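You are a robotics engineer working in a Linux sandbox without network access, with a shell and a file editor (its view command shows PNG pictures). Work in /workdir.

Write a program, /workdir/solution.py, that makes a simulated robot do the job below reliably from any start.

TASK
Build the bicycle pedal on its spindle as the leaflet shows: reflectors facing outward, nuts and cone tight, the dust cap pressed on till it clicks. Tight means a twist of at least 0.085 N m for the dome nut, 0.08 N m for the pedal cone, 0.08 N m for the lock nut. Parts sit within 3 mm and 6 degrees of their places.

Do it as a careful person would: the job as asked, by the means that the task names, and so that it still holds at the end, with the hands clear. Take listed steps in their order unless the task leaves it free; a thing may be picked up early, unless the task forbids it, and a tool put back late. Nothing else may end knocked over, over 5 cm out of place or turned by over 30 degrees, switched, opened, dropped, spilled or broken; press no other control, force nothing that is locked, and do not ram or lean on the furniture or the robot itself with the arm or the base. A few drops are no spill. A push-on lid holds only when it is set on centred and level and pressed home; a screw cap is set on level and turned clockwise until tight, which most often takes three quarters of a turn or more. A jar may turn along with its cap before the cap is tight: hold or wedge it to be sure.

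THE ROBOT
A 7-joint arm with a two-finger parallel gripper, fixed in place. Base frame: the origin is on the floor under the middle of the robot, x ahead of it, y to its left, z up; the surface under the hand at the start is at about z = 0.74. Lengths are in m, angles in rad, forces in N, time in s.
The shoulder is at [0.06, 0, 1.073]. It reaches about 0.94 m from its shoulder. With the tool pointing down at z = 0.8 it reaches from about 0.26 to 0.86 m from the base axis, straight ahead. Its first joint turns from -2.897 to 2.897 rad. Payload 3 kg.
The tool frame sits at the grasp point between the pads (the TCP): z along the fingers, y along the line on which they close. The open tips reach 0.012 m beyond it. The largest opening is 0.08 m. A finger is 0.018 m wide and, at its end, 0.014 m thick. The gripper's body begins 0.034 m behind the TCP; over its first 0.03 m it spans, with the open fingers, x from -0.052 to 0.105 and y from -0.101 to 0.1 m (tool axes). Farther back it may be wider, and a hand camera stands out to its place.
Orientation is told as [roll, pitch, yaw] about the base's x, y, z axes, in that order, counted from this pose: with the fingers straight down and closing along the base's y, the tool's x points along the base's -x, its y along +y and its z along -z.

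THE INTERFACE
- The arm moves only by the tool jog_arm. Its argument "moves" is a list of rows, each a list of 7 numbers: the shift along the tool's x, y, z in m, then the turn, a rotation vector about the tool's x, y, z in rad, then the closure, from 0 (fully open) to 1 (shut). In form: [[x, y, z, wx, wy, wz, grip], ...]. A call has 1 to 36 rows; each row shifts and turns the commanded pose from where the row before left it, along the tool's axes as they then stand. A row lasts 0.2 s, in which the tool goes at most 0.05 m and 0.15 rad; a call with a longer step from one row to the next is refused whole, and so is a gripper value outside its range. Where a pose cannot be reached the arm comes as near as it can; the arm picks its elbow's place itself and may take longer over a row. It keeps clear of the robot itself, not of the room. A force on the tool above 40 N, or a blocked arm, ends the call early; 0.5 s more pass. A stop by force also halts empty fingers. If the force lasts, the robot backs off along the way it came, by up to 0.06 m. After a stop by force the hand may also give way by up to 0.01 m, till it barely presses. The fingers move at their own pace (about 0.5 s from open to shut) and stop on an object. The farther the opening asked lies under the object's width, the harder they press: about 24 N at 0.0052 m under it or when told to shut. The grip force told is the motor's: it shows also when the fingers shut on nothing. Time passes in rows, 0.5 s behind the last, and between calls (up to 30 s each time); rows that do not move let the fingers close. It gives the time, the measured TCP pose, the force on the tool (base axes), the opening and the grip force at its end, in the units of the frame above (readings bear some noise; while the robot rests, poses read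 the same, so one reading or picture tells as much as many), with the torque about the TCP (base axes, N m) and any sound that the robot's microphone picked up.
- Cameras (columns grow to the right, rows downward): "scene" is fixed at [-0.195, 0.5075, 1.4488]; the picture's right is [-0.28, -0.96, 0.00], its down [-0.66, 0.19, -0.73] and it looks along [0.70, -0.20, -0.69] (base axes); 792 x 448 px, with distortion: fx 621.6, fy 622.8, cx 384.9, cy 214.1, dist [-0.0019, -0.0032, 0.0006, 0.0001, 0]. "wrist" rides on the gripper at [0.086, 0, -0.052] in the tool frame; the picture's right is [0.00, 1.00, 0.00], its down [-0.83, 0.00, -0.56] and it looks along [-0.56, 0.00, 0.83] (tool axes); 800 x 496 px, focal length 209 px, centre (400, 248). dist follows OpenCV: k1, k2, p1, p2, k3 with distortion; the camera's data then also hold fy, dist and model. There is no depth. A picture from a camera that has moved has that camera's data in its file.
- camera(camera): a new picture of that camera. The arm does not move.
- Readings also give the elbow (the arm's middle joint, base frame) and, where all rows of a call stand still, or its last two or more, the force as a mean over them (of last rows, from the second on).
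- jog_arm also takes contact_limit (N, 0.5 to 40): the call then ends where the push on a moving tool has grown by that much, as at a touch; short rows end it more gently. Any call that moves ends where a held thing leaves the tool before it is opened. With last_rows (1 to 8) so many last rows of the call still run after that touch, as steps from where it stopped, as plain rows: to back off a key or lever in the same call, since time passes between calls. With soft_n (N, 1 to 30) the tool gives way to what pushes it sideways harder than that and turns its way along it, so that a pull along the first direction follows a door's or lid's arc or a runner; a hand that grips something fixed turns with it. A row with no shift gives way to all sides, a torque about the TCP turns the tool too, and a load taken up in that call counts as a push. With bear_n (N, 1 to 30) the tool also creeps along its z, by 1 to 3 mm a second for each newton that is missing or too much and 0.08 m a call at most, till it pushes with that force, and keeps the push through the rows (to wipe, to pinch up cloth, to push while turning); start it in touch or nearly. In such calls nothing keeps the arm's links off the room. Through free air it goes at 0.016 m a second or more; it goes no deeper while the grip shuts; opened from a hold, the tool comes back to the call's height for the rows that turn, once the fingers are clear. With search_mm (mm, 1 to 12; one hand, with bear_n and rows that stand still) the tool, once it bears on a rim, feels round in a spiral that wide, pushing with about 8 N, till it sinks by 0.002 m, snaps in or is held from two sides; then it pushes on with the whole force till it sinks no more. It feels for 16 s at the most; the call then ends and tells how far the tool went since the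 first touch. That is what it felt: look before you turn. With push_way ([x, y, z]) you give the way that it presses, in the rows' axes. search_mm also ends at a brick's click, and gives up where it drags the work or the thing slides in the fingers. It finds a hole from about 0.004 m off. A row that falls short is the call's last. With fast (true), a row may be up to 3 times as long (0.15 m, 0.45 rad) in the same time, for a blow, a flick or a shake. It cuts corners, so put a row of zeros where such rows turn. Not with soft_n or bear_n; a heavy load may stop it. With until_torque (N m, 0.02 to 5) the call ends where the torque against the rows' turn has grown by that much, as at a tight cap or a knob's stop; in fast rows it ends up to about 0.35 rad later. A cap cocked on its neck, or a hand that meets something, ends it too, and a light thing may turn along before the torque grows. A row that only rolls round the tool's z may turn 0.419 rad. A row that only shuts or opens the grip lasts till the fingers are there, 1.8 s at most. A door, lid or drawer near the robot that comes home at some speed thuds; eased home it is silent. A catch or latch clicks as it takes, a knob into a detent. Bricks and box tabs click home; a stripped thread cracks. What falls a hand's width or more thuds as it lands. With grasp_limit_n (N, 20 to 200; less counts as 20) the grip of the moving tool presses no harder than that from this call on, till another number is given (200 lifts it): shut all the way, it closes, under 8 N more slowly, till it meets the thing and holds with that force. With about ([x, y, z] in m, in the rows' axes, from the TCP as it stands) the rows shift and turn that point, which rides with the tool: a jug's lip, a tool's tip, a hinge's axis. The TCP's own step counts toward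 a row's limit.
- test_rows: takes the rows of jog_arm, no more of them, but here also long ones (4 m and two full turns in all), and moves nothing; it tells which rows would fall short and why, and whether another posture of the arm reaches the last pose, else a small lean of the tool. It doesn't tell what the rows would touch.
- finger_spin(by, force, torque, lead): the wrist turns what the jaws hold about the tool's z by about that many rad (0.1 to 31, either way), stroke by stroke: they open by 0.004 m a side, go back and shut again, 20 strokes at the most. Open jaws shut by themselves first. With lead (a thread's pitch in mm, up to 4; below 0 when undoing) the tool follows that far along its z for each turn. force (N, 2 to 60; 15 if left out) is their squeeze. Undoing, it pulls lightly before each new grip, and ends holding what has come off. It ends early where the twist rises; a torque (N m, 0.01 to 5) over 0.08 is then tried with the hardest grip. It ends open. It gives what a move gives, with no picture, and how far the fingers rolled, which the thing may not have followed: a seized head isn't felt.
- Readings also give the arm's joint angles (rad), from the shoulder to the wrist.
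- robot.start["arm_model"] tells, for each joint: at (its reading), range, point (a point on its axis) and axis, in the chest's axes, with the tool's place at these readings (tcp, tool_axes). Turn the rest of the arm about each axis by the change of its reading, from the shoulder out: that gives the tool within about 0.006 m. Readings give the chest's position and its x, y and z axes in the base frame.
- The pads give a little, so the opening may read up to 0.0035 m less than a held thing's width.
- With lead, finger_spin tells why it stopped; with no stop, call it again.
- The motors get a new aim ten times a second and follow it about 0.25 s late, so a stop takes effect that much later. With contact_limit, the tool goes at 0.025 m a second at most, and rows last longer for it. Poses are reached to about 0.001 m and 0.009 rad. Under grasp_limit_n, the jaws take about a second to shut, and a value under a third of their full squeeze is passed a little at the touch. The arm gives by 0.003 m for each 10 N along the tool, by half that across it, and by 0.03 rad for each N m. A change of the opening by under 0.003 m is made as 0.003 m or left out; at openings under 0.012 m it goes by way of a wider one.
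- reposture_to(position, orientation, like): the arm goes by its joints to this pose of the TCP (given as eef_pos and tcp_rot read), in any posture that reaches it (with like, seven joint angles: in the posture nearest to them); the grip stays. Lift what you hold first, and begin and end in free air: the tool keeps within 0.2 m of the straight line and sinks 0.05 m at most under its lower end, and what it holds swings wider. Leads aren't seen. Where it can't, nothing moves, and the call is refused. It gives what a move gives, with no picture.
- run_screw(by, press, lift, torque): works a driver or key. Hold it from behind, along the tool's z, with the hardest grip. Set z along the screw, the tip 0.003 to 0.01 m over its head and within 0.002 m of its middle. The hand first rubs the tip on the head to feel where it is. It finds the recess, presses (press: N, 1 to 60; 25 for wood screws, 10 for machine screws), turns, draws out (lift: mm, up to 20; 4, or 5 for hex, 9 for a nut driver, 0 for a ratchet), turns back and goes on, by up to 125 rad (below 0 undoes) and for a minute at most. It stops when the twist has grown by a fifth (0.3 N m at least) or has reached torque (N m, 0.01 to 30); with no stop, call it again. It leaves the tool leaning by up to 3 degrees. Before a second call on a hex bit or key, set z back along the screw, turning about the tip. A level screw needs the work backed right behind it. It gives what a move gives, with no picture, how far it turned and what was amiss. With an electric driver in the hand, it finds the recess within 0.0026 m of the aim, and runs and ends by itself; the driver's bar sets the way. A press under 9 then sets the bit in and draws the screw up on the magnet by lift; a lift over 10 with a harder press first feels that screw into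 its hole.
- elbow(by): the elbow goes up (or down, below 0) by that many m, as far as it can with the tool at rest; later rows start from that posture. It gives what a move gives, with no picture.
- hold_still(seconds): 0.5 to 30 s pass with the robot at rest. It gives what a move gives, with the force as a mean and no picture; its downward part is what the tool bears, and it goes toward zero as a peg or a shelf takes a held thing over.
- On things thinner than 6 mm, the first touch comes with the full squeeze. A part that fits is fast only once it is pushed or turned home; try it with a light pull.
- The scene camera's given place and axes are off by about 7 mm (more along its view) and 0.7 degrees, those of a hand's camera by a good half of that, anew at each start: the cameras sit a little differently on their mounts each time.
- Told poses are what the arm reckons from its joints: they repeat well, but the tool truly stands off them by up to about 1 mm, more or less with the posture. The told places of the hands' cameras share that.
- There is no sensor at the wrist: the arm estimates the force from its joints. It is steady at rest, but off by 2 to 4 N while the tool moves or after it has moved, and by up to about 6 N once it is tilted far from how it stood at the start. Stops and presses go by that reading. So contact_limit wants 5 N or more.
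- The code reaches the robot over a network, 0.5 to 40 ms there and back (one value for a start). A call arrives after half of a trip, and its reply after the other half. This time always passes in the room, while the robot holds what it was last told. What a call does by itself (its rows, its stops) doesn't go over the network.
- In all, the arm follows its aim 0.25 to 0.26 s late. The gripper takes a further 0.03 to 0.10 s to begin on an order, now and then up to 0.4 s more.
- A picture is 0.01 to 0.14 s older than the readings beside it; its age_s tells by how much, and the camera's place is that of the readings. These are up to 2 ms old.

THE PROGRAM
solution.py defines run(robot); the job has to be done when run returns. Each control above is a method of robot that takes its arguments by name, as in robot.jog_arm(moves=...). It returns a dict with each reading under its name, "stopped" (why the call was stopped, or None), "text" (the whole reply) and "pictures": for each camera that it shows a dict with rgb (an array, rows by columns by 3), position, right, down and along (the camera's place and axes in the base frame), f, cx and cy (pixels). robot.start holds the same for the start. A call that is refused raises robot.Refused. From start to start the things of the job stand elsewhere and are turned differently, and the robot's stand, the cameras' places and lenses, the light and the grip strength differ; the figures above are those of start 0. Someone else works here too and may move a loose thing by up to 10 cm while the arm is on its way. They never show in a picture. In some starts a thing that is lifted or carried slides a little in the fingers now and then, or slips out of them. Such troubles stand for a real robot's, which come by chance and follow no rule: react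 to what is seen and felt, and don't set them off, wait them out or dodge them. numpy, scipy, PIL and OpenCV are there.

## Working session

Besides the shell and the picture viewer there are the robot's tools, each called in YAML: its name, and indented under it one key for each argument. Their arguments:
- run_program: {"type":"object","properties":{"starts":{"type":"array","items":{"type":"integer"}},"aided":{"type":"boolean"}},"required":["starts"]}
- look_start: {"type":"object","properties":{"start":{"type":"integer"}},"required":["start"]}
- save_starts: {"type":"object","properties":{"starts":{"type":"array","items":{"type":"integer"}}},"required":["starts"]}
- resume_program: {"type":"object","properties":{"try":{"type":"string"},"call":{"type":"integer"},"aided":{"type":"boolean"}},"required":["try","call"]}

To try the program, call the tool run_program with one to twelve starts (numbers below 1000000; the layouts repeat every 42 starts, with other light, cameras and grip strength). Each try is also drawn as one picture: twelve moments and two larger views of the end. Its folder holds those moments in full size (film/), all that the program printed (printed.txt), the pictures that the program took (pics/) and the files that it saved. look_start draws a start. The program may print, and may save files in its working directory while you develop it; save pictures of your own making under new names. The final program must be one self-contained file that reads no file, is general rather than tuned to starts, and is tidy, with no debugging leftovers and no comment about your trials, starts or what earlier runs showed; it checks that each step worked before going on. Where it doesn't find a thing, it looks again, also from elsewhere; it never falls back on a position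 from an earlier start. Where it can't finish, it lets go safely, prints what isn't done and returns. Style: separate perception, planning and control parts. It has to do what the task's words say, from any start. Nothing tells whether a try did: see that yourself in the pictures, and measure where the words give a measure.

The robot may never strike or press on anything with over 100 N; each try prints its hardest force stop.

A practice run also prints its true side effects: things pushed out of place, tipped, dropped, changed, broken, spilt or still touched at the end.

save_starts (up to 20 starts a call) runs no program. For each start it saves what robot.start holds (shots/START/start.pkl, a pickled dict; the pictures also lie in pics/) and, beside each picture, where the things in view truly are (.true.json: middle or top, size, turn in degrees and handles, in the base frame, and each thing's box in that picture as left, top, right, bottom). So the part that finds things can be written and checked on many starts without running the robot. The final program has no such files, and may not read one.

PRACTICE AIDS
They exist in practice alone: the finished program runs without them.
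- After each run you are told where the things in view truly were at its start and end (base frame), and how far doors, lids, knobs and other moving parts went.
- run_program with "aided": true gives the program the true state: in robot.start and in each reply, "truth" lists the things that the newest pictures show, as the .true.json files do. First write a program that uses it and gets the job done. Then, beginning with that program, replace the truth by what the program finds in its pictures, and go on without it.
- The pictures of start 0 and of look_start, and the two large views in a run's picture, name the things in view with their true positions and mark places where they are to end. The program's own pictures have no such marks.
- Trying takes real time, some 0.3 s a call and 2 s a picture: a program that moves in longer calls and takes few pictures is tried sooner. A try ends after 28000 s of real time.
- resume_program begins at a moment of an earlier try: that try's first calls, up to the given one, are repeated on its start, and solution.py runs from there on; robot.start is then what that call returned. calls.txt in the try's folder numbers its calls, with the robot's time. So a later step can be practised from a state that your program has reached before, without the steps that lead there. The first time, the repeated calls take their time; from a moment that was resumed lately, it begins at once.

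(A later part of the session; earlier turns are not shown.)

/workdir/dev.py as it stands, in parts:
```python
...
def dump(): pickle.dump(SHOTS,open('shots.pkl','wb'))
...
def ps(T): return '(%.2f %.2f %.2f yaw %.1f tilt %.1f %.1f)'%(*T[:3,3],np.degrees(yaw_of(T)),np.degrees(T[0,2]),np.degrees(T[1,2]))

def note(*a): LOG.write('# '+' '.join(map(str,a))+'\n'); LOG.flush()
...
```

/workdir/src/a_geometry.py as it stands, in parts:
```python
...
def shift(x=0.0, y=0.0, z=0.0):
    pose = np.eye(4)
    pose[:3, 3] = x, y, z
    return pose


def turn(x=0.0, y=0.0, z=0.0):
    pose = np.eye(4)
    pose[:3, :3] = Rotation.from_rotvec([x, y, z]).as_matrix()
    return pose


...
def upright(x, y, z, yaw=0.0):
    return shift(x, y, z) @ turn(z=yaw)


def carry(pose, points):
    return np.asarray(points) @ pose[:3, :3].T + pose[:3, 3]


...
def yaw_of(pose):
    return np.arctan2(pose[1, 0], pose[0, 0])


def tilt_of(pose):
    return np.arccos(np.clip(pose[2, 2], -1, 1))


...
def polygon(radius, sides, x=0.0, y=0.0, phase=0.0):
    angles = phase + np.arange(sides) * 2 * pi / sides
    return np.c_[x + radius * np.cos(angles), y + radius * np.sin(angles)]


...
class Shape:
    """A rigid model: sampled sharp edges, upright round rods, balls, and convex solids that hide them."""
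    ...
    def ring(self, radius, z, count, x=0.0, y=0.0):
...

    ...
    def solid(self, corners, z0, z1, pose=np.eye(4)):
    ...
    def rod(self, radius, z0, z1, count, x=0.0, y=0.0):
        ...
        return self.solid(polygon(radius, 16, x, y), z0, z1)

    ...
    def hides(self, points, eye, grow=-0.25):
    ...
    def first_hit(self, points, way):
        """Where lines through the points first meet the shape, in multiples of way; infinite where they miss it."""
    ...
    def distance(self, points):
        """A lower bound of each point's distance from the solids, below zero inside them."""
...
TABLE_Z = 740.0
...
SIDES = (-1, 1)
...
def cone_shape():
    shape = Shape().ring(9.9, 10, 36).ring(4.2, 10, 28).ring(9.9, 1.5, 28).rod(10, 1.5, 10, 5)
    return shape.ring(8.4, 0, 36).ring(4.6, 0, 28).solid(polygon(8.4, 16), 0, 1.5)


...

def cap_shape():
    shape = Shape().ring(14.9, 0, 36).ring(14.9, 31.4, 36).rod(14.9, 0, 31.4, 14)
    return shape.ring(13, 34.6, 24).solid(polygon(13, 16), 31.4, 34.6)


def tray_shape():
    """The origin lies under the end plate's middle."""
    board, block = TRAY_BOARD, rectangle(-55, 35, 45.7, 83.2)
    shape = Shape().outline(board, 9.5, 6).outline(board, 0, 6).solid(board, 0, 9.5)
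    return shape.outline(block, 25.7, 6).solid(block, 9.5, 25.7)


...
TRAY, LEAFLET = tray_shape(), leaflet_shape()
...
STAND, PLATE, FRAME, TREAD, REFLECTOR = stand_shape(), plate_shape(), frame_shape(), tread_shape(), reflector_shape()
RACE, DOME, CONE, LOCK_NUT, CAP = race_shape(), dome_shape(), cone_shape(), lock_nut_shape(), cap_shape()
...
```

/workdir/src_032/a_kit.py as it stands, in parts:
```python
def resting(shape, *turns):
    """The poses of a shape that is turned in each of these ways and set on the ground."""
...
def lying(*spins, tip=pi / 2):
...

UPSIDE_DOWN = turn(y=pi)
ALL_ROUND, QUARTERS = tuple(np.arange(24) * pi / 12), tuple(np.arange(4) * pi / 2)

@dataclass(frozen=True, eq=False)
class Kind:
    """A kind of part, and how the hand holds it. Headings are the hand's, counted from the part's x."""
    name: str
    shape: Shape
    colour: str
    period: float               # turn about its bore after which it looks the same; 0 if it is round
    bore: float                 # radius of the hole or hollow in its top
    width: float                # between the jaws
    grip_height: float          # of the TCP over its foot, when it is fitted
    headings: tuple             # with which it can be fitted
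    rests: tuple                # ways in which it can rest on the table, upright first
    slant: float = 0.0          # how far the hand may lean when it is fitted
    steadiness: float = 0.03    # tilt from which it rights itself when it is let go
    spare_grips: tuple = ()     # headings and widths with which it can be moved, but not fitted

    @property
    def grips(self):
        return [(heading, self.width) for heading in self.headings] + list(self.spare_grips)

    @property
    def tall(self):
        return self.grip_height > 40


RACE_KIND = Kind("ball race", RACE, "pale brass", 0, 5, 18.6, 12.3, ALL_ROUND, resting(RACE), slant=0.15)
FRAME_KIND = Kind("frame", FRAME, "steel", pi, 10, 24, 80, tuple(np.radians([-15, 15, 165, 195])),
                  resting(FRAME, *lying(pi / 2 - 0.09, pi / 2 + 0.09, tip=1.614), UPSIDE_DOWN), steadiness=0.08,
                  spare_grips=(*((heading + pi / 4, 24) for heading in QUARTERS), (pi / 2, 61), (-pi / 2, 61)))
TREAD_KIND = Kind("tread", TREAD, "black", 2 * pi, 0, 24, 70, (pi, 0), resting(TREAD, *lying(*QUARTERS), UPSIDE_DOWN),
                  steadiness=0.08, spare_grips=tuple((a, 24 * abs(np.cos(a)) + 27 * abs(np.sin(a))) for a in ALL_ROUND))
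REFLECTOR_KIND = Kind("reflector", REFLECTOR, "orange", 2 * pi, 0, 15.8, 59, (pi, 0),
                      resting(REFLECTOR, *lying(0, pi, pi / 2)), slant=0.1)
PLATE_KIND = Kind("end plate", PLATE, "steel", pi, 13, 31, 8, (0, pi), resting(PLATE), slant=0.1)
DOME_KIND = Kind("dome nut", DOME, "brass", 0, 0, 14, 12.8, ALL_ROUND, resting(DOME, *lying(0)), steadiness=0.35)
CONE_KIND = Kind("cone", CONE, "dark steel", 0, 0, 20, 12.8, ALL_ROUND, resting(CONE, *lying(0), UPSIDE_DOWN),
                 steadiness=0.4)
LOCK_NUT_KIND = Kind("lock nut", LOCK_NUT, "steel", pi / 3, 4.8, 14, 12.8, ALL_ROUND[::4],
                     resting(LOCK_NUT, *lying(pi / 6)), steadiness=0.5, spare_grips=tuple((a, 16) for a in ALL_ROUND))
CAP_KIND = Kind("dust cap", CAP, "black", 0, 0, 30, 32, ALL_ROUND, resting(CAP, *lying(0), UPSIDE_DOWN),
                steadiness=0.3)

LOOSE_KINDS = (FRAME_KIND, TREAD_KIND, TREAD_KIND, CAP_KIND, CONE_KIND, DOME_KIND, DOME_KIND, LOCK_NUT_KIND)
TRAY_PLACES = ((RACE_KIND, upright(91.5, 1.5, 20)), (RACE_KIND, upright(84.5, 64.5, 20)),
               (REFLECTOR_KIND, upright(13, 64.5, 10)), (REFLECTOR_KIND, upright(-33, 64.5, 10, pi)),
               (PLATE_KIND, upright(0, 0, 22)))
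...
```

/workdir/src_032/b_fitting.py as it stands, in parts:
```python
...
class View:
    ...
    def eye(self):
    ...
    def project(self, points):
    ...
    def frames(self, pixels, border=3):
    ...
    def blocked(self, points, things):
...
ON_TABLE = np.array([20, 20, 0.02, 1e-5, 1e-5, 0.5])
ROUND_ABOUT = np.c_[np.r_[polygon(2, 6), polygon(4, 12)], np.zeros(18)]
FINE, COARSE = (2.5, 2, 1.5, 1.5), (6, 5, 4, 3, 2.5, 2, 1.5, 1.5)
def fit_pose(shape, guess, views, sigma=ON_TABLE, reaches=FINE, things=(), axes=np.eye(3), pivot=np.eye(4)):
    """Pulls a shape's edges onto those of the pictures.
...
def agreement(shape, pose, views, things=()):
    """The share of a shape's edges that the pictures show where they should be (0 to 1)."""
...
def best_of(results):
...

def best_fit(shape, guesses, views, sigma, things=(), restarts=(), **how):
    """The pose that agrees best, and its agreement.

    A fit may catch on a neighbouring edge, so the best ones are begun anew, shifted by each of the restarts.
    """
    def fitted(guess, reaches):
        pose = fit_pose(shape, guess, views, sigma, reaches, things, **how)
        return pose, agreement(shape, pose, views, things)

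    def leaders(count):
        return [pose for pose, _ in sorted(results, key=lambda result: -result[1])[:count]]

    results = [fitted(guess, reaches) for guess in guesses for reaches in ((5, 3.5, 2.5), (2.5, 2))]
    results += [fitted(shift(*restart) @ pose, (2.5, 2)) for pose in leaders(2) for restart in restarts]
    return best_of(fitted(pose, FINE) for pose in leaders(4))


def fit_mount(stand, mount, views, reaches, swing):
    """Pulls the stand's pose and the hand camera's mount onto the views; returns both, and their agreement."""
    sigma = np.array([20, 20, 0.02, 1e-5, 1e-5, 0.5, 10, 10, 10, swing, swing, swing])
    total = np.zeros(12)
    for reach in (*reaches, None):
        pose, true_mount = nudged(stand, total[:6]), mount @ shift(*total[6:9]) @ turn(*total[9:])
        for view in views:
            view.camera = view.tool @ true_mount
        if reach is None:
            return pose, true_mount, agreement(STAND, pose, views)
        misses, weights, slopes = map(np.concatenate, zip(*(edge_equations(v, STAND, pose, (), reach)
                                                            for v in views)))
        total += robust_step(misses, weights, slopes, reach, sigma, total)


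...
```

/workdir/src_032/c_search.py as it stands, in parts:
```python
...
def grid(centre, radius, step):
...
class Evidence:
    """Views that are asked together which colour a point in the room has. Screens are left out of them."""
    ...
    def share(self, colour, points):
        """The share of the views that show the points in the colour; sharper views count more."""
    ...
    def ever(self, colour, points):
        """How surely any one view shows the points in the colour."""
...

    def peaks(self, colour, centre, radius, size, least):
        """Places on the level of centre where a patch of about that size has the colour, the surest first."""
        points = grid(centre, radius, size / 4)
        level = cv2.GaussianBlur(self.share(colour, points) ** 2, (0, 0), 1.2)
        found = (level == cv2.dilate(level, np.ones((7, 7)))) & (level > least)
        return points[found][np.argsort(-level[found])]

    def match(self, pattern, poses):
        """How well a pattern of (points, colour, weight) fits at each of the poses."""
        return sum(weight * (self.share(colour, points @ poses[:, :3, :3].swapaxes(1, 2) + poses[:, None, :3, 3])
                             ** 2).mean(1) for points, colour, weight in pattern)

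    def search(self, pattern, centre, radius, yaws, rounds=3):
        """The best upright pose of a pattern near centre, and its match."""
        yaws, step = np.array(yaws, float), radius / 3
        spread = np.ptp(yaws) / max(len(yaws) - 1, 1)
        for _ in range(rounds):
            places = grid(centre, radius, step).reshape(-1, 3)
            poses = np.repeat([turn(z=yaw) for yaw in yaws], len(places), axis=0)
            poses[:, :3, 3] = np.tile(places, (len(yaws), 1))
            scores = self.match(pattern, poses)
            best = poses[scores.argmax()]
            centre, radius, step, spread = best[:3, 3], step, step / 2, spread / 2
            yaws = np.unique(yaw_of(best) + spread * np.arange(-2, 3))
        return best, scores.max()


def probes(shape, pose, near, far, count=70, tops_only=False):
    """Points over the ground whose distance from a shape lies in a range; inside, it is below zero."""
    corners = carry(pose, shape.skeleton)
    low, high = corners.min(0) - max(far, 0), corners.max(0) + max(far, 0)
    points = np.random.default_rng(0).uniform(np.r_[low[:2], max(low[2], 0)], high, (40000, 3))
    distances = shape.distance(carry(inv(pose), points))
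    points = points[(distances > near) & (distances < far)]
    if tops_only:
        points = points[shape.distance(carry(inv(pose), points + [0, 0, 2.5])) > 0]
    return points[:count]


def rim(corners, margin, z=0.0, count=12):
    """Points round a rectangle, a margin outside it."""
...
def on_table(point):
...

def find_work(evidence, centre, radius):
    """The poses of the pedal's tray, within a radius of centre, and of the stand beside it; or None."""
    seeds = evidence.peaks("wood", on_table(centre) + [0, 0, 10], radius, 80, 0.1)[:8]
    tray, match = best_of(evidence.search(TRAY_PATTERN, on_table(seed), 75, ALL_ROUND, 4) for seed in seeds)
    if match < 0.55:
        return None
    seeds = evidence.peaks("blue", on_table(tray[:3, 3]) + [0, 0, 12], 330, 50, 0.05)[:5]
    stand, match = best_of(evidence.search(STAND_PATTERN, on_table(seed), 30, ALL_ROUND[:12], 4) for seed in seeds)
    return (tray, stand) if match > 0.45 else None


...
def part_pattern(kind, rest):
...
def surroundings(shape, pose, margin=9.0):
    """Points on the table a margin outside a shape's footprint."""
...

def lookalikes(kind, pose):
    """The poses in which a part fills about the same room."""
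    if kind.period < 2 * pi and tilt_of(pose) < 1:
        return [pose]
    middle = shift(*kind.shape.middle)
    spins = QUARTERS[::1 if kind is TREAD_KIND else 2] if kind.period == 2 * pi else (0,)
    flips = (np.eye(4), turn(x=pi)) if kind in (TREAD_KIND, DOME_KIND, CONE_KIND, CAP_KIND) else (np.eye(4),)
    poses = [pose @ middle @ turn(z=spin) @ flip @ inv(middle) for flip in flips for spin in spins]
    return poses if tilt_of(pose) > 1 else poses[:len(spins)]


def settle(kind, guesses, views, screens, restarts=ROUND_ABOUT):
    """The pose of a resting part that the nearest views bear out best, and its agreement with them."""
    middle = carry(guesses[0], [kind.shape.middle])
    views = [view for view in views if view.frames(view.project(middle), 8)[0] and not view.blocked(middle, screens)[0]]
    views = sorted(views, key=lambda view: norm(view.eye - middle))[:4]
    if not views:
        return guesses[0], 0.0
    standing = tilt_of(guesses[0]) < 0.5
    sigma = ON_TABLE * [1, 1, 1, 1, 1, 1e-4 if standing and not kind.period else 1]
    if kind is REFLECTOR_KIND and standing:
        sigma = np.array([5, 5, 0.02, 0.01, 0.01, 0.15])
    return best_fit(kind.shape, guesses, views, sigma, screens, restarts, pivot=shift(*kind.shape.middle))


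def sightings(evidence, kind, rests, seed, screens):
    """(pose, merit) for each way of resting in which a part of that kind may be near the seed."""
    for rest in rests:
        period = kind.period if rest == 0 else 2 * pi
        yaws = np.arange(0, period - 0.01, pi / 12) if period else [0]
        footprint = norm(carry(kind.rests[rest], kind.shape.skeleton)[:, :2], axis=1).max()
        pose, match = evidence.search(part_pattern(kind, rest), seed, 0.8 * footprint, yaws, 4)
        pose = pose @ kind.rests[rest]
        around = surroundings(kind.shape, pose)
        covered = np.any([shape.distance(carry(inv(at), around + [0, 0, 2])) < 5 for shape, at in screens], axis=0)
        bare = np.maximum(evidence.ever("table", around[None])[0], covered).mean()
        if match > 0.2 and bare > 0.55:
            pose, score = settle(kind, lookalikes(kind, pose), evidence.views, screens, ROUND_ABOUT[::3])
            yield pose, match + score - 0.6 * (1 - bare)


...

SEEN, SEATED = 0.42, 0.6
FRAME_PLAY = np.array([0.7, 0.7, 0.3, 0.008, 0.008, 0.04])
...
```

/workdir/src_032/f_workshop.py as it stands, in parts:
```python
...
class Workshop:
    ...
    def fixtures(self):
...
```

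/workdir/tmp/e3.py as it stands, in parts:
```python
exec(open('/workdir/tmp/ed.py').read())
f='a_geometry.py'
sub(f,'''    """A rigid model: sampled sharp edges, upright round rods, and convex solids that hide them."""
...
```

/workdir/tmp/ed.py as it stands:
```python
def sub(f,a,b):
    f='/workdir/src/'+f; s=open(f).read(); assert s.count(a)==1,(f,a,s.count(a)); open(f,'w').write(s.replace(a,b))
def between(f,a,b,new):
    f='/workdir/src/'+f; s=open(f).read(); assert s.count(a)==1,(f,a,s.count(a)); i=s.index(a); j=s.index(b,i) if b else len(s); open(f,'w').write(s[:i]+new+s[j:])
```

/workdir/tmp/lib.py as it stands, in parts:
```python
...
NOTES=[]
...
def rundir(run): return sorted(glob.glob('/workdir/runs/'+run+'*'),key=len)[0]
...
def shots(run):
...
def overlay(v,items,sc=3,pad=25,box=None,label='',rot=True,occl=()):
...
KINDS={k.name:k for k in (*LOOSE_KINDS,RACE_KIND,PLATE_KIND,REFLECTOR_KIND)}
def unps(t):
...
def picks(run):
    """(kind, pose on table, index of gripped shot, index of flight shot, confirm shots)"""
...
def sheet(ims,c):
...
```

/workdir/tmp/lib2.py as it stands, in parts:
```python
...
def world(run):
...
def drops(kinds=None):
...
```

```bash
cd /workdir && cat > tmp/e4.py <<'EOF'
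exec(open('/workdir/tmp/ed.py').read())
f='a_geometry.py'
sub(f,'''ring(9.9, 1.5, 28).rod(10, 1.5, 10, 5)''','''ring(9.9, 2.2, 28).rod(10, 2.2, 10, 5)''')
sub(f,'''solid(polygon(8.4, 16), 0, 1.5)''','''solid(polygon(8.4, 16), 0, 2.2)''')
sub(f,'''Shape().ring(14.9, 0, 36).ring(14.9, 31.4, 36)''','''Shape().ring(14.9, 0, 36).ring(12, 0, 36).ring(14.9, 31.4, 36)''')
sub(f,'''shape.ring(13, 34.6, 24).solid(polygon(13, 16), 31.4, 34.6)''','''shape.ring(13, 33.7, 24).solid(polygon(13, 16), 31.4, 33.7)''')
f='a_kit.py'
between(f,'UPSIDE_DOWN = turn(y=pi)','@dataclass(frozen=True','''def hollow_end(inner, outer):
    """Pairs of points on the foot of a round part: one in its hollow, one on the rim."""
    return np.stack([np.c_[polygon(radius, 12), np.zeros(12)] for radius in (inner, outer)], 1)


def tread_slot():
    """Pairs of points on a tread: one in the mouth of its slot, one on the face beside that."""
    front = [[[15, 2.5 * side, z], [15, 8.8 * side, z]] for side in SIDES for z in (15, 30, 45, 61, 63, 65)]
    return np.array(front + [[[9.7, y, 68], [5, y, 68]] for y in (-7, -5, -3, 3, 5, 7)])


ALL_ROUND, QUARTERS = tuple(np.arange(24) * pi / 12), tuple(np.arange(4) * pi / 2)


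''')
sub(f,'''    spare_grips: tuple = ()     # headings and widths with which it can be moved, but not fitted
''','''    spare_grips: tuple = ()     # headings and widths with which it can be moved, but not fitted
    two_ended: bool = False     # it looks much the same upside down, but has to be fitted the right way up
    hollows: np.ndarray = None  # pairs of points whose contrast tells its ends and sides apart
''')
between(f,'FRAME_KIND = Kind(','REFLECTOR_KIND = ','''FRAME_KIND = Kind("frame", FRAME, "steel", pi, 10, 24, 80, tuple(np.radians([-15, 15, 165, 195])),
                  resting(FRAME, *lying(pi / 2 - 0.09, pi / 2 + 0.09, tip=1.614), turn(y=pi)), steadiness=0.08,
                  spare_grips=(*((heading + pi / 4, 24) for heading in QUARTERS), (pi / 2, 61), (-pi / 2, 61)))
TREAD_KIND = Kind("tread", TREAD, "black", 2 * pi, 0, 24, 70, (pi, 0), resting(TREAD, *lying(0)), steadiness=0.08,
                  spare_grips=tuple((a, 24 * abs(np.cos(a)) + 27 * abs(np.sin(a))) for a in ALL_ROUND),
                  two_ended=True, hollows=tread_slot())
''')
sub(f,'lying(0, pi, pi / 2)','lying(0, pi / 2)')
between(f,'DOME_KIND = Kind(','LOCK_NUT_KIND = ','''DOME_KIND = Kind("dome nut", DOME, "brass", 0, 0, 14, 12.8, ALL_ROUND, resting(DOME, *lying(0)), steadiness=0.35,
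                 two_ended=True)
CONE_KIND = Kind("cone", CONE, "dark steel", 0, 0, 20, 12.8, ALL_ROUND, resting(CONE, *lying(0)), steadiness=0.35,
                 two_ended=True)
''')
between(f,'CAP_KIND = Kind(','\nLOOSE_KINDS','''CAP_KIND = Kind("dust cap", CAP, "black", 0, 0, 30, 32, ALL_ROUND, resting(CAP, *lying(0)), steadiness=0.3,
                two_ended=True, hollows=hollow_end(9, 13.5))
''')
f='b_fitting.py'
between(f,'def best_fit(','def fit_mount(','''def best_fit(shape, guesses, views, sigma, things=(), restarts=(), bonus=lambda pose: 0, **how):
    """The pose that agrees best, a bonus counted in, and its agreement.

    A fit may catch on a neighbouring edge, so the best ones are begun anew, shifted by each of the restarts.
    """
    def fitted(guess, reaches):
        pose = fit_pose(shape, guess, views, sigma, reaches, things, **how)
        return pose, agreement(shape, pose, views, things) + bonus(pose)

    def leaders(count):
        return [pose for pose, _ in sorted(results, key=lambda result: -result[1])[:count]]

    results = [fitted(guess, reaches) for guess in guesses for reaches in ((5, 3.5, 2.5), (2.5, 2))]
    results += [fitted(shift(*restart) @ pose, (2.5, 2)) for pose in leaders(2) for restart in restarts]
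    pose, merit = best_of(fitted(pose, FINE) for pose in leaders(4))
    return pose, merit - bonus(pose)


''')
f='c_search.py'
between(f,'def lookalikes(kind, pose):','def sightings(','''def lowest(shape, pose):
    return carry(pose, shape.skeleton)[:, 2].min()


def lookalikes(kind, pose):
    """The poses in which a part fills about the same room, beginning with the given one."""
    middle = shift(*kind.shape.middle)
    spins = QUARTERS[::1 if kind is TREAD_KIND else 2] if kind.period == 2 * pi else (0,)
    poses = [pose @ middle @ turn(z=spin) @ turn(x=flip) @ inv(middle)
             for flip in (0, pi)[:1 + kind.two_ended] for spin in spins]
    return [shift(z=lowest(kind.shape, pose) - lowest(kind.shape, other)) @ other for other in poses]


def hollowness(kind, pose, views, screens):
    """Above zero if the views show a part's hollows where they should be, below zero if they show plain faces."""
    if kind.hollows is None:
        return 0.0
    local, total = kind.hollows.reshape(-1, 3), 0.0
    for view in views:
        pixels = view.project(carry(pose, local))
        shown = view.frames(pixels) & ~kind.shape.hides(local, carry(inv(pose), view.eye))
        shown &= ~view.blocked(carry(pose, local), screens)
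        level = sum(cv2.remap(view.image, (pixels + offset)[None].astype(np.float32), None, cv2.INTER_LINEAR)[0].mean(1)
                    for offset in polygon(0.7, 4)) + 10
        contrast = abs(level[::2] - level[1::2]) / (level[::2] + level[1::2])
        distinct = shown[::2] * shown[1::2] * (norm(pixels[::2] - pixels[1::2], axis=1) / 4).clip(max=1)
        total += np.mean(distinct * (contrast.clip(max=0.3) - 0.13))
    return 2 * total / len(views)


def settle(kind, guesses, views, screens, restarts=ROUND_ABOUT, faith=0.05):
    """The pose of a resting part that the nearest views bear out best, and its agreement with them.

    faith is how much better it has to look with its ends swapped before the first guess is given up.
    """
    def bonus(pose):
        return hollowness(kind, pose, views, screens) + faith * (pose[:3, 2] @ guesses[0][:3, 2] > 0)

    middle = carry(guesses[0], [kind.shape.middle])
    views = [view for view in views if view.frames(view.project(middle), 8)[0] and not view.blocked(middle, screens)[0]]
    views = sorted(views, key=lambda view: norm(view.eye - middle))[:4]
    if not views:
        return guesses[0], 0.0
    if abs(guesses[0][2, 2]) < 0.999:
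        sigma = np.array([20, 20, 1.0, 0.05, 0.05, 0.5])
    elif kind is REFLECTOR_KIND:
        sigma = np.array([5, 5, 0.02, 0.01, 0.01, 0.15])
    else:
        sigma = ON_TABLE * [1, 1, 1, 1, 1, 1 if kind.period else 1e-4]
    return best_fit(kind.shape, guesses, views, sigma, screens, restarts, bonus, pivot=shift(*kind.shape.middle))


''')
EOF
python3 tmp/e4.py; cat > tmp/f1.py <<'EOF'
# flips on ordinary picks: margins of the upright reading
exec(open("/workdir/tmp/lib2.py").read())
import collections
R=collections.defaultdict(list)
for run in sys.argv[1:]:
    stand,tray,leaf,_,S=world(run); scr=[(STAND,stand),(TRAY,tray)]
    for kind,pose,g,fl,conf in picks(run):
        if not (kind.two_ended or kind is REFLECTOR_KIND) or abs(pose[2,2])<.99 or pose[2,3]>760: continue
        pose=upright(*pose[:3,3],yaw_of(pose)); out=[]
        for idx in (conf[:1],conf):
            vs=[view(S[i]) for i in idx]; L=lookalikes(kind,pose); sc=[]
            for q in L:
                P,s=settle(kind,[q],vs,scr,ROUND_ABOUT[::3]); sc.append((s,hollowness(kind,P,vs,scr)))
                if q is L[0]: moved=norm((P-pose)[:3,3])
            sc=np.array(sc); t=sc.sum(1); n=len(L)//2 if kind.two_ended else 1
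            out+=[sc[0,0],sc[0,1],t[0]-t[n:].max(),t[0]-t[1:n].max() if n>1 else 0]
        R[kind.name].append(out+[moved])
        if min(out[2],out[6],out[3],out[7])<0 or moved>.5: print(run,kind.name,conf,np.round(out,2),'%.1f'%moved)
for k,r in R.items(): r=np.array(r); print(k,len(r),'min',r.min(0).round(2),'med',np.median(r,0).round(2))
EOF
time python3 tmp/f1.py 031_start2 031_start10 031_start16 031_start27 031_start8 031_start5 029_start0 029_start4 029_start12 029_start6
```

```text
031_start10 reflector [65, 66] [ 0.85  0.    0.02  0.    0.76  0.   -0.01  0.  ] 0.4
031_start16 reflector [53, 54] [0.7  0.   0.2  0.   0.67 0.   0.19 0.  ] 1.5
031_start16 dust cap [141, 142] [ 0.52  0.    0.01  0.    0.49  0.   -0.02  0.  ] 0.2
031_start27 tread [19, 20] [ 0.47  0.08  0.02  0.06  0.5   0.06 -0.    0.13] 0.0
031_start27 dust cap [175, 176] [ 0.53  0.   -0.03  0.    0.49  0.   -0.06  0.  ] 0.0
031_start5 dust cap [122, 123] [ 0.5   0.   -0.06  0.    0.45  0.   -0.04  0.  ] 0.0
029_start0 dome nut [96, 97] [ 0.75  0.   -0.    0.    0.72  0.    0.18  0.  ] 0.1
029_start0 dust cap [132, 133] [ 0.49  0.   -0.02  0.    0.46  0.   -0.02  0.  ] 0.1
029_start6 dust cap [105, 106] [ 0.55  0.    0.01  0.    0.51  0.   -0.    0.  ] 0.0
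tread 33 min [ 0.47  0.02  0.02  0.06  0.5   0.03 -0.    0.13  0.  ] med [0.78 0.23 0.23 0.51 0.74 0.24 0.21 0.5  0.02]
dome nut 22 min [ 0.66  0.   -0.    0.    0.61  0.    0.12  0.    0.01] med [0.76 0.   0.1  0.   0.75 0.   0.24 0.   0.02]
reflector 20 min [ 0.7   0.    0.02  0.    0.67  0.   -0.01  0.    0.04] med [0.81 0.   0.21 0.   0.77 0.   0.17 0.   0.1 ]
cone 12 min [0.75 0.   0.16 0.   0.63 0.   0.16 0.   0.  ] med [0.83 0.   0.22 0.   0.78 0.   0.25 0.   0.02]
dust cap 13 min [ 0.49  0.   -0.06  0.    0.45  0.   -0.06  0.    0.01] med [0.53 0.   0.01 0.   0.49 0.   0.04 0.   0.05]
real	3m31.809s
user	3m29.766s
sys	0m0.319s
```

```bash
cd /workdir && cat > tmp/f2.py <<'EOF'
exec(open("/workdir/tmp/lib2.py").read())
ims=[]
for run,kn in (('031_start5','dust cap'),('031_start27','dust cap'),('031_start27','tread')):
    S=shots(run)
    kind,pose,g,fl,conf=[p for p in picks(run) if p[0].name==kn][0]
    for i in conf+[g]:
        v=view(S[i]); c=carry(pose,kind.shape.middle); px=v.project(c[None])[0]; h=(kind.shape.radius+3)*v.focal[0]/((c-v.eye)@v.camera[:3,2]); sc=max(2,int(170/h))
        ims.append(overlay(v,[(kind.shape,pose)],sc,box=np.r_[px-h,px+h].clip(0).astype(int)))
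sheet(ims,5)
EOF
python3 tmp/f2.py
```

```text
(no output)
```

View /workdir/tmp/m1.png

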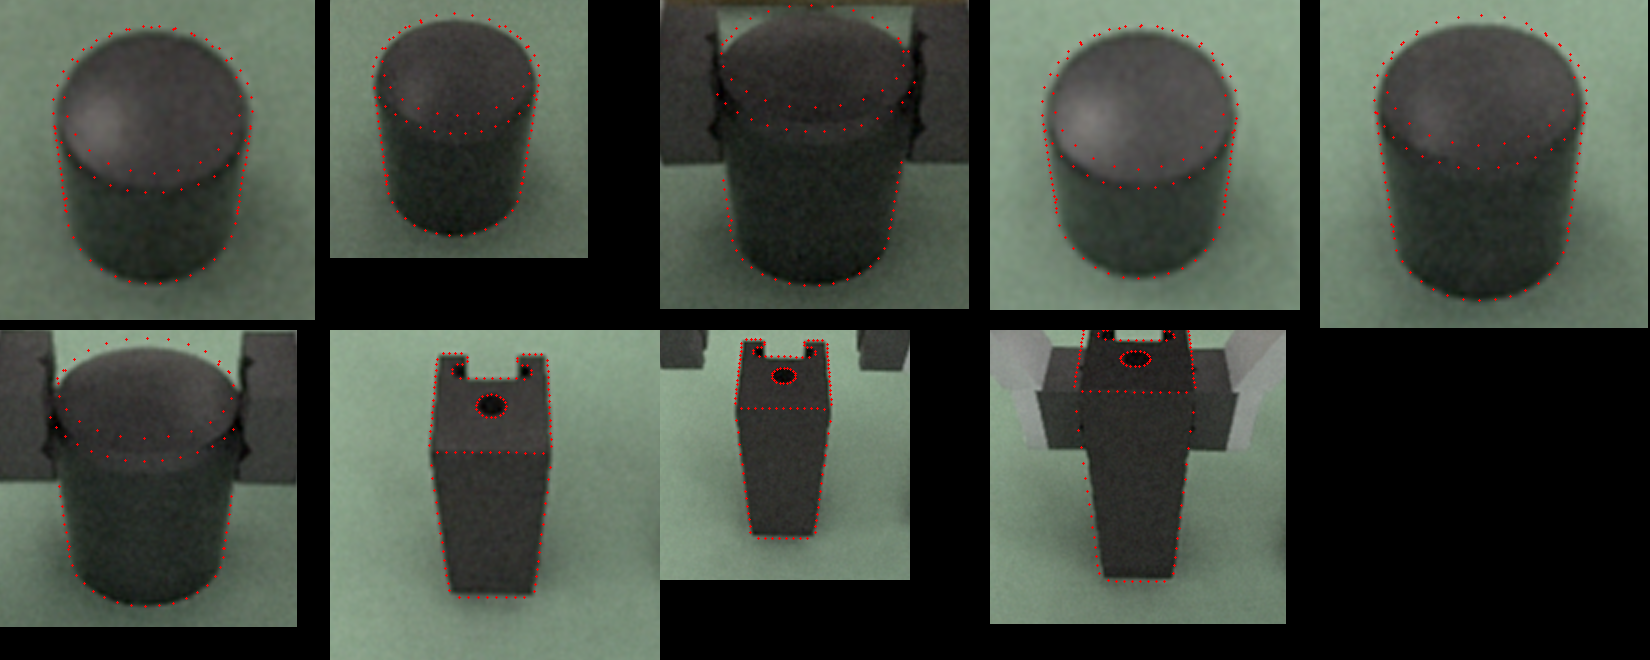

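```bash
cd /workdir && cat > tmp/e5.py <<'EOF'
exec(open('/workdir/tmp/ed.py').read())
f='a_geometry.py'
between(f,'def cap_shape():','def tray_shape','''def cap_shape():
    shape = Shape().ring(14.9, 0, 36).ring(12, 0, 36).ring(14.9, 31.4, 36).rod(14.9, 0, 31.4, 14)
    return shape.solid(polygon(5, 8), 31.4, 34.5)


''')
f='c_search.py'
between(f,'def hollowness(','def settle(','''def hollowness(kind, pose, views, screens):
    """Above zero if the views show a part's hollows where they should be, below zero if they show plain faces.

    A hollow is darker than the face beside it, or much lighter where the table shows through it.
    """
    local, total, weight = np.reshape(kind.hollows, (-1, 3)), 0.0, 4.0
    for view in views if len(local) else ():
        pixels = view.project(carry(pose, local))
        shown = view.frames(pixels) & ~kind.shape.hides(local, carry(inv(pose), view.eye))
        shown &= ~view.blocked(carry(pose, local), screens)
        level = sum(cv2.remap(view.image, (pixels + offset)[None].astype(np.float32), None, cv2.INTER_LINEAR)[0].mean(1)
                    for offset in polygon(0.7, 4)) + 10
        darker = (level[1::2] - level[::2]) / (level[1::2] + level[::2])
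        distinct = shown[::2] * shown[1::2] * (norm(pixels[::2] - pixels[1::2], axis=1) / 4).clip(max=1)
        total += distinct @ (np.maximum(darker, -darker - 0.15).clip(0, 0.3) - 0.13)
        weight += distinct.sum()
    return 2 * total / weight


''')
sub('a_kit.py','    hollows: np.ndarray = None  # pairs','    hollows: np.ndarray = ()    # pairs')
EOF
python3 tmp/e5.py; sed -i 's/if min(out\[2\],out\[6\],out\[3\],out\[7\])<0 or moved>.5/if min(out[2],out[6])<0.04 or moved>.5/; s/if not (kind.two_ended or kind is REFLECTOR_KIND)/if kind.name not in ("tread","dust cap")/' tmp/f1.py; (python3 tmp/f1.py 031_start2 031_start10 031_start16 031_start27 031_start8  > tmp/o1 &  python3 tmp/f1.py 031_start5 029_start0 029_start4 029_start12 029_start6 029_start7 > tmp/o2; wait); cat tmp/o1 tmp/o2
```

```text
031_start10 tread [37, 38] [ 0.81  0.01  0.    0.38  0.77 -0.01  0.02  0.37] 0.0
031_start27 tread [19, 20] [ 0.5   0.06  0.04  0.1   0.5   0.06 -0.01  0.16] 0.0
tread 16 min [ 0.5   0.01  0.    0.1   0.5  -0.01 -0.01  0.16  0.01] med [0.78 0.2  0.22 0.53 0.75 0.25 0.24 0.5  0.01]
dust cap 6 min [0.54 0.   0.05 0.   0.5  0.   0.09 0.   0.01] med [0.56 0.   0.07 0.   0.54 0.   0.12 0.   0.01]
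031_start5 dust cap [122, 123] [0.52 0.   0.03 0.   0.49 0.   0.07 0.  ] 0.0
029_start0 dust cap [132, 133] [0.49 0.   0.01 0.   0.47 0.   0.04 0.  ] 0.0
029_start12 dust cap [94, 95] [0.54 0.   0.04 0.   0.56 0.   0.07 0.  ] 0.0
029_start7 dust cap [16, 17] [0.52 0.   0.01 0.   0.49 0.   0.17 0.  ] 0.0
029_start7 tread [82, 83] [ 0.62 -0.08 -0.38  0.11  0.62 -0.07 -0.39  0.09] 0.0
tread 20 min [ 0.62 -0.08 -0.38  0.11  0.62 -0.07 -0.39  0.09  0.  ] med [0.77 0.2  0.21 0.55 0.72 0.25 0.25 0.5  0.02]
dust cap 8 min [0.49 0.   0.01 0.   0.47 0.   0.04 0.   0.  ] med [0.54 0.   0.05 0.   0.52 0.   0.12 0.   0.01]
```

```bash
cd /workdir && grep -h "confirm dust" runs/031_*/log.txt | awk '{print $NF}' | sort | tr '\n' ' '; cat > tmp/f2.py <<'EOF'
exec(open("/workdir/tmp/lib2.py").read())
ims=[]
for run,i0 in (('031_start10',37),('031_start27',19)):
    S=shots(run)
    kind,pose,g,fl,conf=[p for p in picks(run) if p[4][0]==i0][0]
    for i in conf:
        v=view(S[i]); c=carry(pose,[0,0,55]); px=v.project(c[None])[0]; h=30*v.focal[0]/((c-v.eye)@v.camera[:3,2]); sc=max(2,int(200/h))
        im=cv2.resize(np.clip(v.image[...,::-1]*2.5,0,255).astype(np.uint8),None,fx=sc,fy=sc,interpolation=cv2.INTER_CUBIC)
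        for j,q in enumerate((v.project(carry(pose,kind.hollows.reshape(-1,3)))+.5)*sc): cv2.circle(im,(int(q[0]),int(q[1])),2,(0,255*(j%2),255),-1)
        x0,y0,x1,y1=(np.r_[px-h,px+h].clip(0)*sc).astype(int); ims.append(cv2.rotate(im[y0:y1,x0:x1],cv2.ROTATE_180))
sheet(ims,4)
EOF
python3 tmp/f2.py
```

```text
0.29 0.48 0.49 0.50 0.50 0.51 0.52 0.54 0.54 0.55 0.55 0.55 0.56 0.56 0.56 0.58 0.58 0.58 0.65 0.65 
```

View /workdir/tmp/m1.png

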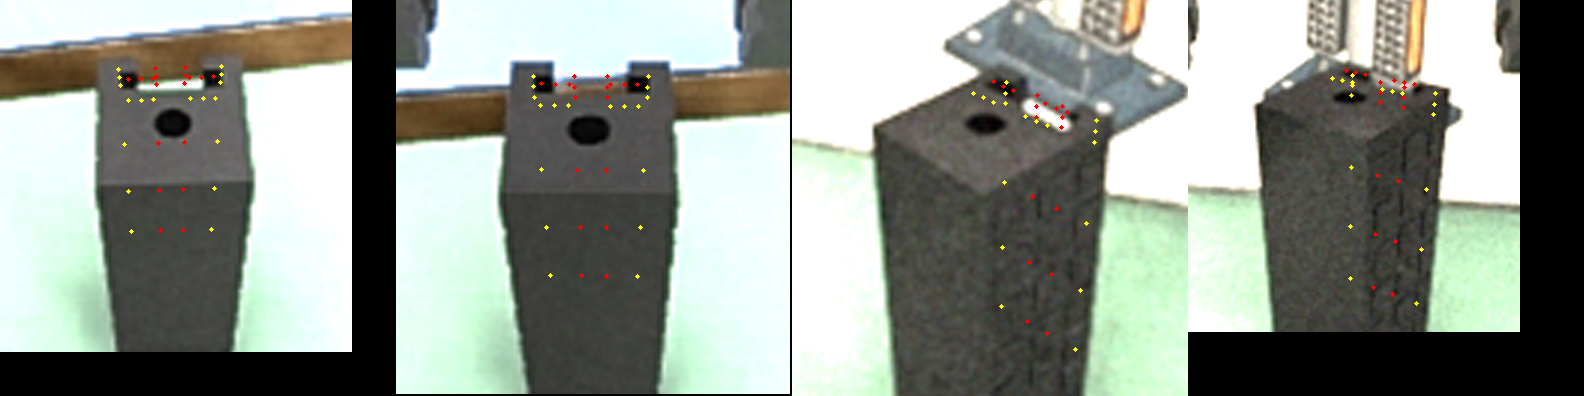

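```bash
cd /workdir && cat > tmp/e6.py <<'EOF'
exec(open('/workdir/tmp/ed.py').read())
f='c_search.py'
between(f,'    def peaks(self','    def match(self','''    def peaks(self, colour, points, least):
        """Those points of a grid where a patch some four steps wide has the colour, the surest first."""
        level = cv2.GaussianBlur(self.share(colour, points) ** 2, (0, 0), 1.2)
        found = (level == cv2.dilate(level, np.ones((7, 7)))) & (level > least)
        return points[found][np.argsort(-level[found])]

''')
sub(f,'''        return best, scores.max()

''','''        return best, scores.max()

    def tumble(self, pattern, pose, count=240):
        """The best pose of a pattern near a given one, however it may lean, and its match."""
        random, poses, middle = np.random.default_rng(0), pose[None], pattern[0][0].mean(0)
        for spread in 0.75 ** np.arange(9):
            steps = np.tile(np.eye(4), (count, 1, 1))
            steps[:, :3, :3] = Rotation.from_rotvec(random.normal(0, 0.3 * spread, (count, 3))).as_matrix()
            steps[:, :3, 3] = middle - steps[:, :3, :3] @ middle + random.normal(0, 6 * spread, (count, 3))
            poses = np.r_[poses, np.resize(poses, steps.shape) @ steps]
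            scores = self.match(pattern, poses)
            poses = poses[np.argsort(-scores)[:12]]
        return poses[0], scores.max()

''')
sub(f,'evidence.peaks("wood", on_table(centre) + [0, 0, 10], radius, 80, 0.1)','evidence.peaks("wood", grid(on_table(centre) + [0, 0, 10], radius, 20), 0.1)')
sub(f,'evidence.peaks("blue", on_table(tray[:3, 3]) + [0, 0, 12], 330, 50, 0.05)','evidence.peaks("blue", grid(on_table(tray[:3, 3]) + [0, 0, 12], 330, 12.5), 0.05)')
sub(f,'''def find_work(evidence''','''def on_ground(points, fixtures):
    """The points, set down on the table or on top of the fixtures."""
    points = points * [1, 1, 0]
    tops = [-shape.first_hit(carry(inv(pose), points), -pose[2, :3]) for shape, pose in fixtures]
    return points + np.max(tops, axis=0).clip(min=TABLE_Z)[..., None] * [0, 0, 1]


def find_work(evidence''')
sub(f,'restarts=ROUND_ABOUT, faith=0.05):','restarts=ROUND_ABOUT):')
sub(f,'''
    faith is how much better it has to look with its ends swapped before the first guess is given up.
''','''
    A part that is thought to be upright has to look much better upside down before that is believed.
''')
sub(f,'''        return hollowness(kind, pose, views, screens) + faith * (pose[:3, 2] @ guesses[0][:3, 2] > 0)
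''','''        faith = 0.12 if tilt_of(guesses[0]) < 0.5 else 0.03
        return hollowness(kind, pose, views, screens) + faith * (pose[:3, 2] @ guesses[0][:3, 2] > 0)
''')
between(f,'def sightings(evidence','SEEN, SEATED =','''def search_near(evidence, kind, rest, seed):
    """Where a part's pattern fits best, resting in that way on the level of the seed; and its match."""
    period = kind.period if rest == 0 else 2 * pi
    footprint = norm(carry(kind.rests[rest], kind.shape.skeleton)[:, :2], axis=1).max()
    yaws = np.arange(0, period - 0.01, pi / 12) if period else [0]
    return evidence.search(part_pattern(kind, rest), seed, 0.8 * footprint, yaws, 4)


def standing_sightings(evidence, kind, seeds, screens):
    """(pose, merit) of whatever may be a part of that kind, upright on the bare table."""
    for seed in seeds:
        pose, match = search_near(evidence, kind, 0, on_table(seed))
        around = surroundings(kind.shape, pose)
        covered = np.any([shape.distance(carry(inv(at), around + [0, 0, 2])) < 5 for shape, at in screens], axis=0)
        bare = np.maximum(evidence.ever("table", around[None])[0], covered).mean()
        if match > 0.2 and bare > 0.55:
            guesses = [guess for guess in lookalikes(kind, pose) if tilt_of(guess) < 1]
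            pose, score = settle(kind, guesses, evidence.views, screens, ROUND_ABOUT[::3])
            yield pose, match + score - 0.6 * (1 - bare)


def find_parts(views, parts, centre, screens):
    """Gives each of the loose parts the best sighting of its kind, if there is a convincing one."""
    evidence, found = Evidence(views, screens), []
    for kind in dict.fromkeys(part.kind for part in parts):
        seeds = evidence.peaks(kind.colour, grid(on_table(centre) + [0, 0, 5], 520, 3), 0.1)
        if len(seeds):
            seeds = seeds[evidence.share("table", seeds[:, None] + np.c_[polygon(32, 16), [-5] * 16]).mean(1) > 0.25]
        found += [(kind, *sighting) for sighting in standing_sightings(evidence, kind, seeds, screens)]
    taken = []
    for kind, pose, merit in sorted(found, key=lambda sighting: -sighting[2]):
        part = next((part for part in parts if part.lost and part.kind is kind), None)
        middle = carry(pose, kind.shape.middle)
        if merit > CONVINCING and part and all(shape.distance(carry(inv(at), middle)) > 4 for shape, at in taken):
            part.pose, part.lost = pose, False
            taken.append((kind.shape, pose))
            note('found', kind.name, ps(pose), '%.2f' % merit)  #D


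def stray_sightings(evidence, earlier, kind, centre, fixtures, screens):
    """(pose, merit) of whatever may be a part of that kind, fallen anyhow. What was there earlier does not count."""
    def news(rest, pose, match):
        return match - max(0, earlier.match(part_pattern(kind, rest), pose[None])[0]), rest, pose

    def best_distinct(options):
        kept = []
        for match, rest, pose in sorted(options, key=lambda option: -option[0]):
            if match > 0.12 and all(rest != other or norm((pose - at)[:2, 3]) > 8 for _, other, at in kept):
                kept.append((match, rest, pose))
        return kept[:4]

    ground, seeds = on_ground(grid(on_table(centre), 480, 3), fixtures), []
    for rise in (4, 18):
        peaks = evidence.peaks(kind.colour, ground + [0, 0, rise], 0.1)
        seeds += [seed for seed in peaks[:60] if earlier.share(kind.colour, grid(seed, 3, 3)).mean() < 0.4][:8]
    resting_ones = [news(rest, *search_near(evidence, kind, rest, on_ground(seed, fixtures)))
                    for seed in seeds for rest in range(len(kind.rests))]
    leaning_ones = [news(rest, *evidence.tumble(part_pattern(kind, rest), pose)) for _, rest, pose in resting_ones]
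    for options, doubt in ((resting_ones, 0), (leaning_ones, 0.12)):
        for match, rest, pose in best_distinct(options):
            pose, score = settle(kind, lookalikes(kind, pose @ kind.rests[rest]), evidence.views, screens, ROUND_ABOUT[::3])
            note('  lead', kind.name, rest, doubt, carry(pose, kind.shape.middle).round(), 'tilt %.0f %.2f %.2f' % (np.degrees(tilt_of(pose)), match, score))  #D
            yield pose, match + score - doubt


''')
sub(f,'SEEN, SEATED = 0.42, 0.6','SEEN, SEATED, CONVINCING = 0.42, 0.6, 0.85')
EOF
python3 tmp/e6.py; cat > tmp/d4.py <<'EOF'
exec(open("/workdir/tmp/lib2.py").read())
import time
DR=drops(); cv2.setNumThreads(1)
def truth_pose(t,k): 
    c=1000*np.array(t['centre']); return c
@lru_cache(1)
def setting(run):
    stand,tray,leaf,sv,S=world(run); L=open(rundir(run)+'/log.txt').read()
    parts=[(KINDS[m[1]],unps(m[2])) for m in re.finditer(r'# found (.*?) (\(.*?\))',L)]+[(k,tray@p) for k,p in TRAY_PLACES]
    return stand,tray,leaf,sv,S,parts,Evidence(sv,[(k.shape,p) for k,p in parts])
def scene(n):
    run,k,a,b,t=DR[n]; stand,tray,leaf,sv,S,parts,earlier=setting(run)
    vs=[view(S[i]) for i in range(a+1,b+1)]
    T=[1000*np.array(x['centre']) for i in range(a,b+1) for x in S[i]['truth']]
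    still=[(kk.shape,p) for kk,p in parts if any(norm(carry(p,kk.shape.middle)-c)<4 for c in T)]
    return vs,stand,tray,leaf,still,earlier
def test(n):
    run,k,a,b,t=DR[n]; vs,stand,tray,leaf,still,earlier=scene(n); fx=[(STAND,stand),(TRAY,tray)]
    NOTES.clear(); t0=time.time(); c=1000*np.array(t['centre'])
    R=sorted(stray_sightings(Evidence(vs,still+[(LEAFLET,leaf)]),earlier,k,stand[:3,3],fx,fx+still),key=lambda r:-r[1])
    near=[r for r in R if norm(carry(r[0],k.shape.middle)-c)<25]; far=[r for r in R if norm(carry(r[0],k.shape.middle)-c)>=25]
    same=[1000*np.array(x['centre']) for x in setting(run)[4][b]['truth'] if x['name']==t['name']]
    false=[r for r in far if all(norm(carry(r[0],k.shape.middle)-q)>25 for q in same)]
    s='%2d %-9s z%d t%3d | '%(n,k.name,c[2]-740,t['tilt'])
    if near:
        p,m=near[0]; s+='merit %.2f err %.1f tilt %3.0f yaw %4.0f/%4.0f'%(m,norm(carry(p,k.shape.middle)-c),np.degrees(tilt_of(p)),np.degrees(yaw_of(p)),t['yaw'])
    else: s+='MISSED'
    print(s,'| false %.2f'%(false[0][1] if false else 0),'%.0fs'%(time.time()-t0),flush=True)
    return near[0][0] if near else None
if __name__=='__main__':
    ns=eval(sys.argv[1]); out={}
    for n in ns:
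        out[n]=test(n)
        if len(sys.argv)>2: print('\n'.join(NOTES))
    for n,p in out.items(): pickle.dump(p,open('/workdir/tmp/dp%d.pkl'%n,'wb'))
EOF
(python3 tmp/d4.py 'range(30)' > tmp/o1 2>&1 &  python3 tmp/d4.py 'range(30,60)' > tmp/o2 2>&1; wait); cat tmp/o1 tmp/o2
```

```text
 0 reflector z3 t 90 | merit 1.42 err 0.9 tilt  90 yaw -174/ -90 | false 0.42 8s
 1 lock nut  z4 t  0 | MISSED | false 0.78 3s
 2 reflector z13 t 90 | merit 1.35 err 1.5 tilt  90 yaw   90/ -34 | false 0.00 8s
 3 tread     z13 t 90 | merit 1.12 err 1.4 tilt  90 yaw  -69/ -88 | false 0.94 11s
 4 ball race z28 t  0 | merit 1.12 err 0.9 tilt   7 yaw   -8/ -69 | false 1.20 3s
 5 ball race z15 t 17 | merit 1.09 err 0.9 tilt  20 yaw  -37/ -32 | false 1.03 4s
 6 dome nut  z7 t  0 | merit 1.45 err 1.0 tilt   0 yaw    0/   8 | false 0.62 5s
 7 frame     z42 t  0 | merit 1.08 err 2.0 tilt   0 yaw  136/ 136 | false 0.89 8s
 8 cone      z144 t 32 | MISSED | false 1.29 3s
 9 reflector z10 t104 | merit 1.10 err 6.2 tilt  94 yaw   55/  57 | false 0.00 7s
10 tread     z13 t 90 | merit 1.35 err 0.8 tilt  90 yaw  -84/-164 | false 0.80 15s
11 dome nut  z36 t 90 | merit 1.40 err 0.4 tilt  87 yaw  106/-158 | false 0.76 5s
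12 cone      z5 t  0 | MISSED | false 1.08 3s
13 tread     z12 t 90 | merit 1.25 err 0.9 tilt  90 yaw -132/-132 | false 1.09 8s
14 frame     z14 t 92 | merit 1.28 err 2.6 tilt  93 yaw    1/   1 | false 1.06 10s
15 reflector z10 t105 | merit 1.12 err 4.4 tilt  70 yaw   19/  50 | false 0.00 6s
16 ball race z2 t180 | MISSED | false 1.38 3s
17 lock nut  z38 t 49 | MISSED | false 1.47 3s
18 ball race z12 t180 | MISSED | false 0.91 3s
19 tread     z13 t 90 | merit 1.29 err 1.1 tilt  91 yaw  -75/ -46 | false 0.93 16s
20 tread     z13 t 90 | merit 1.31 err 1.7 tilt  91 yaw   38/  20 | false 1.15 12s
21 frame     z19 t100 | MISSED | false 0.96 6s
22 ball race z12 t  0 | merit 1.07 err 0.7 tilt   0 yaw   -0/-104 | false 1.02 2s
23 reflector z3 t 90 | merit 1.41 err 1.4 tilt  89 yaw  122/-162 | false 0.94 7s
24 reflector z29 t 90 | merit 0.97 err 24.4 tilt 147 yaw  -74/ -67 | false 0.67 5s
25 cone      z9 t 90 | MISSED | false 1.23 5s
26 dust cap  z17 t180 | MISSED | false 0.96 7s
27 dome nut  z6 t 90 | merit 1.55 err 1.0 tilt  88 yaw   93/  -1 | false 0.86 5s
28 dome nut  z7 t  0 | MISSED | false 0.81 5s
29 ball race z12 t180 | MISSED | false 0.64 1s
30 frame     z14 t 92 | merit 1.35 err 1.3 tilt  93 yaw -111/-111 | false 1.07 10s
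31 tread     z18 t 80 | merit 1.21 err 2.0 tilt 100 yaw -171/  10 | false 0.91 12s
32 reflector z9 t102 | merit 1.04 err 2.7 tilt 102 yaw  -71/ -65 | false 0.73 7s
33 tread     z34 t  0 | merit 1.40 err 1.6 tilt   0 yaw  -25/ -25 | false 0.88 10s
34 dome nut  z6 t 90 | merit 1.33 err 3.0 tilt   0 yaw    0/ 163 | false 0.87 4s
35 dust cap  z15 t 90 | merit 1.15 err 4.9 tilt  89 yaw  106/-162 | false 1.35 5s
36 reflector z9 t 99 | merit 1.19 err 0.8 tilt  79 yaw -156/-155 | false 0.00 6s
37 ball race z12 t180 | merit 1.05 err 1.6 tilt   0 yaw   -0/ -16 | false 1.17 2s
38 lock nut  z7 t 90 | merit 1.28 err 1.7 tilt  92 yaw  -80/ -81 | false 1.27 3s
39 end plate z27 t 47 | MISSED | false 0.87 3s
40 ball race z12 t180 | MISSED | false 1.17 2s
41 reflector z11 t 76 | merit 1.49 err 0.9 tilt 104 yaw  -45/ -45 | false 1.08 7s
42 reflector z3 t 90 | merit 1.42 err 0.8 tilt  89 yaw   16/ 176 | false 0.00 9s
43 ball race z2 t  0 | MISSED | false 1.25 2s
44 frame     z15 t 95 | merit 1.43 err 0.7 tilt  95 yaw  133/ 133 | false 1.01 12s
45 lock nut  z34 t  0 | MISSED | false 1.49 4s
46 tread     z12 t 90 | merit 1.26 err 1.3 tilt  90 yaw  -88/ -88 | false 0.98 12s
47 ball race z12 t180 | MISSED | false 1.01 2s
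48 tread     z27 t 73 | merit 0.99 err 2.3 tilt  70 yaw  -27/ -53 | false 0.00 10s
49 end plate z31 t 25 | MISSED | false 1.60 3s
50 dome nut  z7 t  0 | merit 1.52 err 0.7 tilt   4 yaw   18/-127 | false 0.00 4s
51 dust cap  z15 t 90 | merit 1.30 err 2.1 tilt  90 yaw -109/ 173 | false 1.23 6s
52 reflector z3 t 90 | merit 1.45 err 0.5 tilt  90 yaw  111/  77 | false 0.57 10s
53 tread     z28 t118 | merit 1.26 err 0.9 tilt 118 yaw  116/ 116 | false 0.92 14s
54 dome nut  z37 t  0 | merit 1.11 err 1.7 tilt   0 yaw    0/ 113 | false 1.03 4s
55 cone      z5 t180 | MISSED | false 1.00 6s
56 tread     z18 t 97 | merit 1.46 err 1.0 tilt  97 yaw  145/ 145 | false 0.84 13s
57 frame     z14 t 92 | merit 1.31 err 2.3 tilt  92 yaw   60/  60 | false 1.05 7s
58 reflector z10 t103 | merit 1.41 err 0.5 tilt 102 yaw   22/  12 | false 0.00 6s
59 ball race z32 t  0 | MISSED | false 1.30 3s
```

```bash
cd /workdir && cat > tmp/d5.py <<'EOF'
exec(open("/workdir/tmp/d4.py").read().split("\nif __name__")[0])
ims=[]
for n in eval(sys.argv[1]):
    run,k,a,b,t=DR[n]; vs,stand,tray,leaf,still,earlier=scene(n); fx=[(STAND,stand),(TRAY,tray)]; c=1000*np.array(t['centre'])
    ev=Evidence(vs,still+[(LEAFLET,leaf)])
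    ground=on_ground(grid(on_table(stand[:3,3]),300,3),fx); P=ground+[0,0,4]
    now=ev.share(k.colour,P); bef=earlier.share(k.colour,P)
    im=np.dstack([bef,now**2,now**2]); im=cv2.resize((255*im.clip(0,1)).astype(np.uint8),None,fx=2,fy=2)
    q=((c-stand[:3,3])[:2]+300)/3*2; cv2.circle(im,(int(q[1]),int(q[0])),12,(0,0,255),1); cv2.putText(im,'%d %s'%(n,k.name),(2,12),0,.5,(0,255,0),1); ims.append(im)
sheet(ims,4)
EOF
python3 tmp/d5.py 1,12,16,26,28,43,45,3
```

```text
(no output)
```

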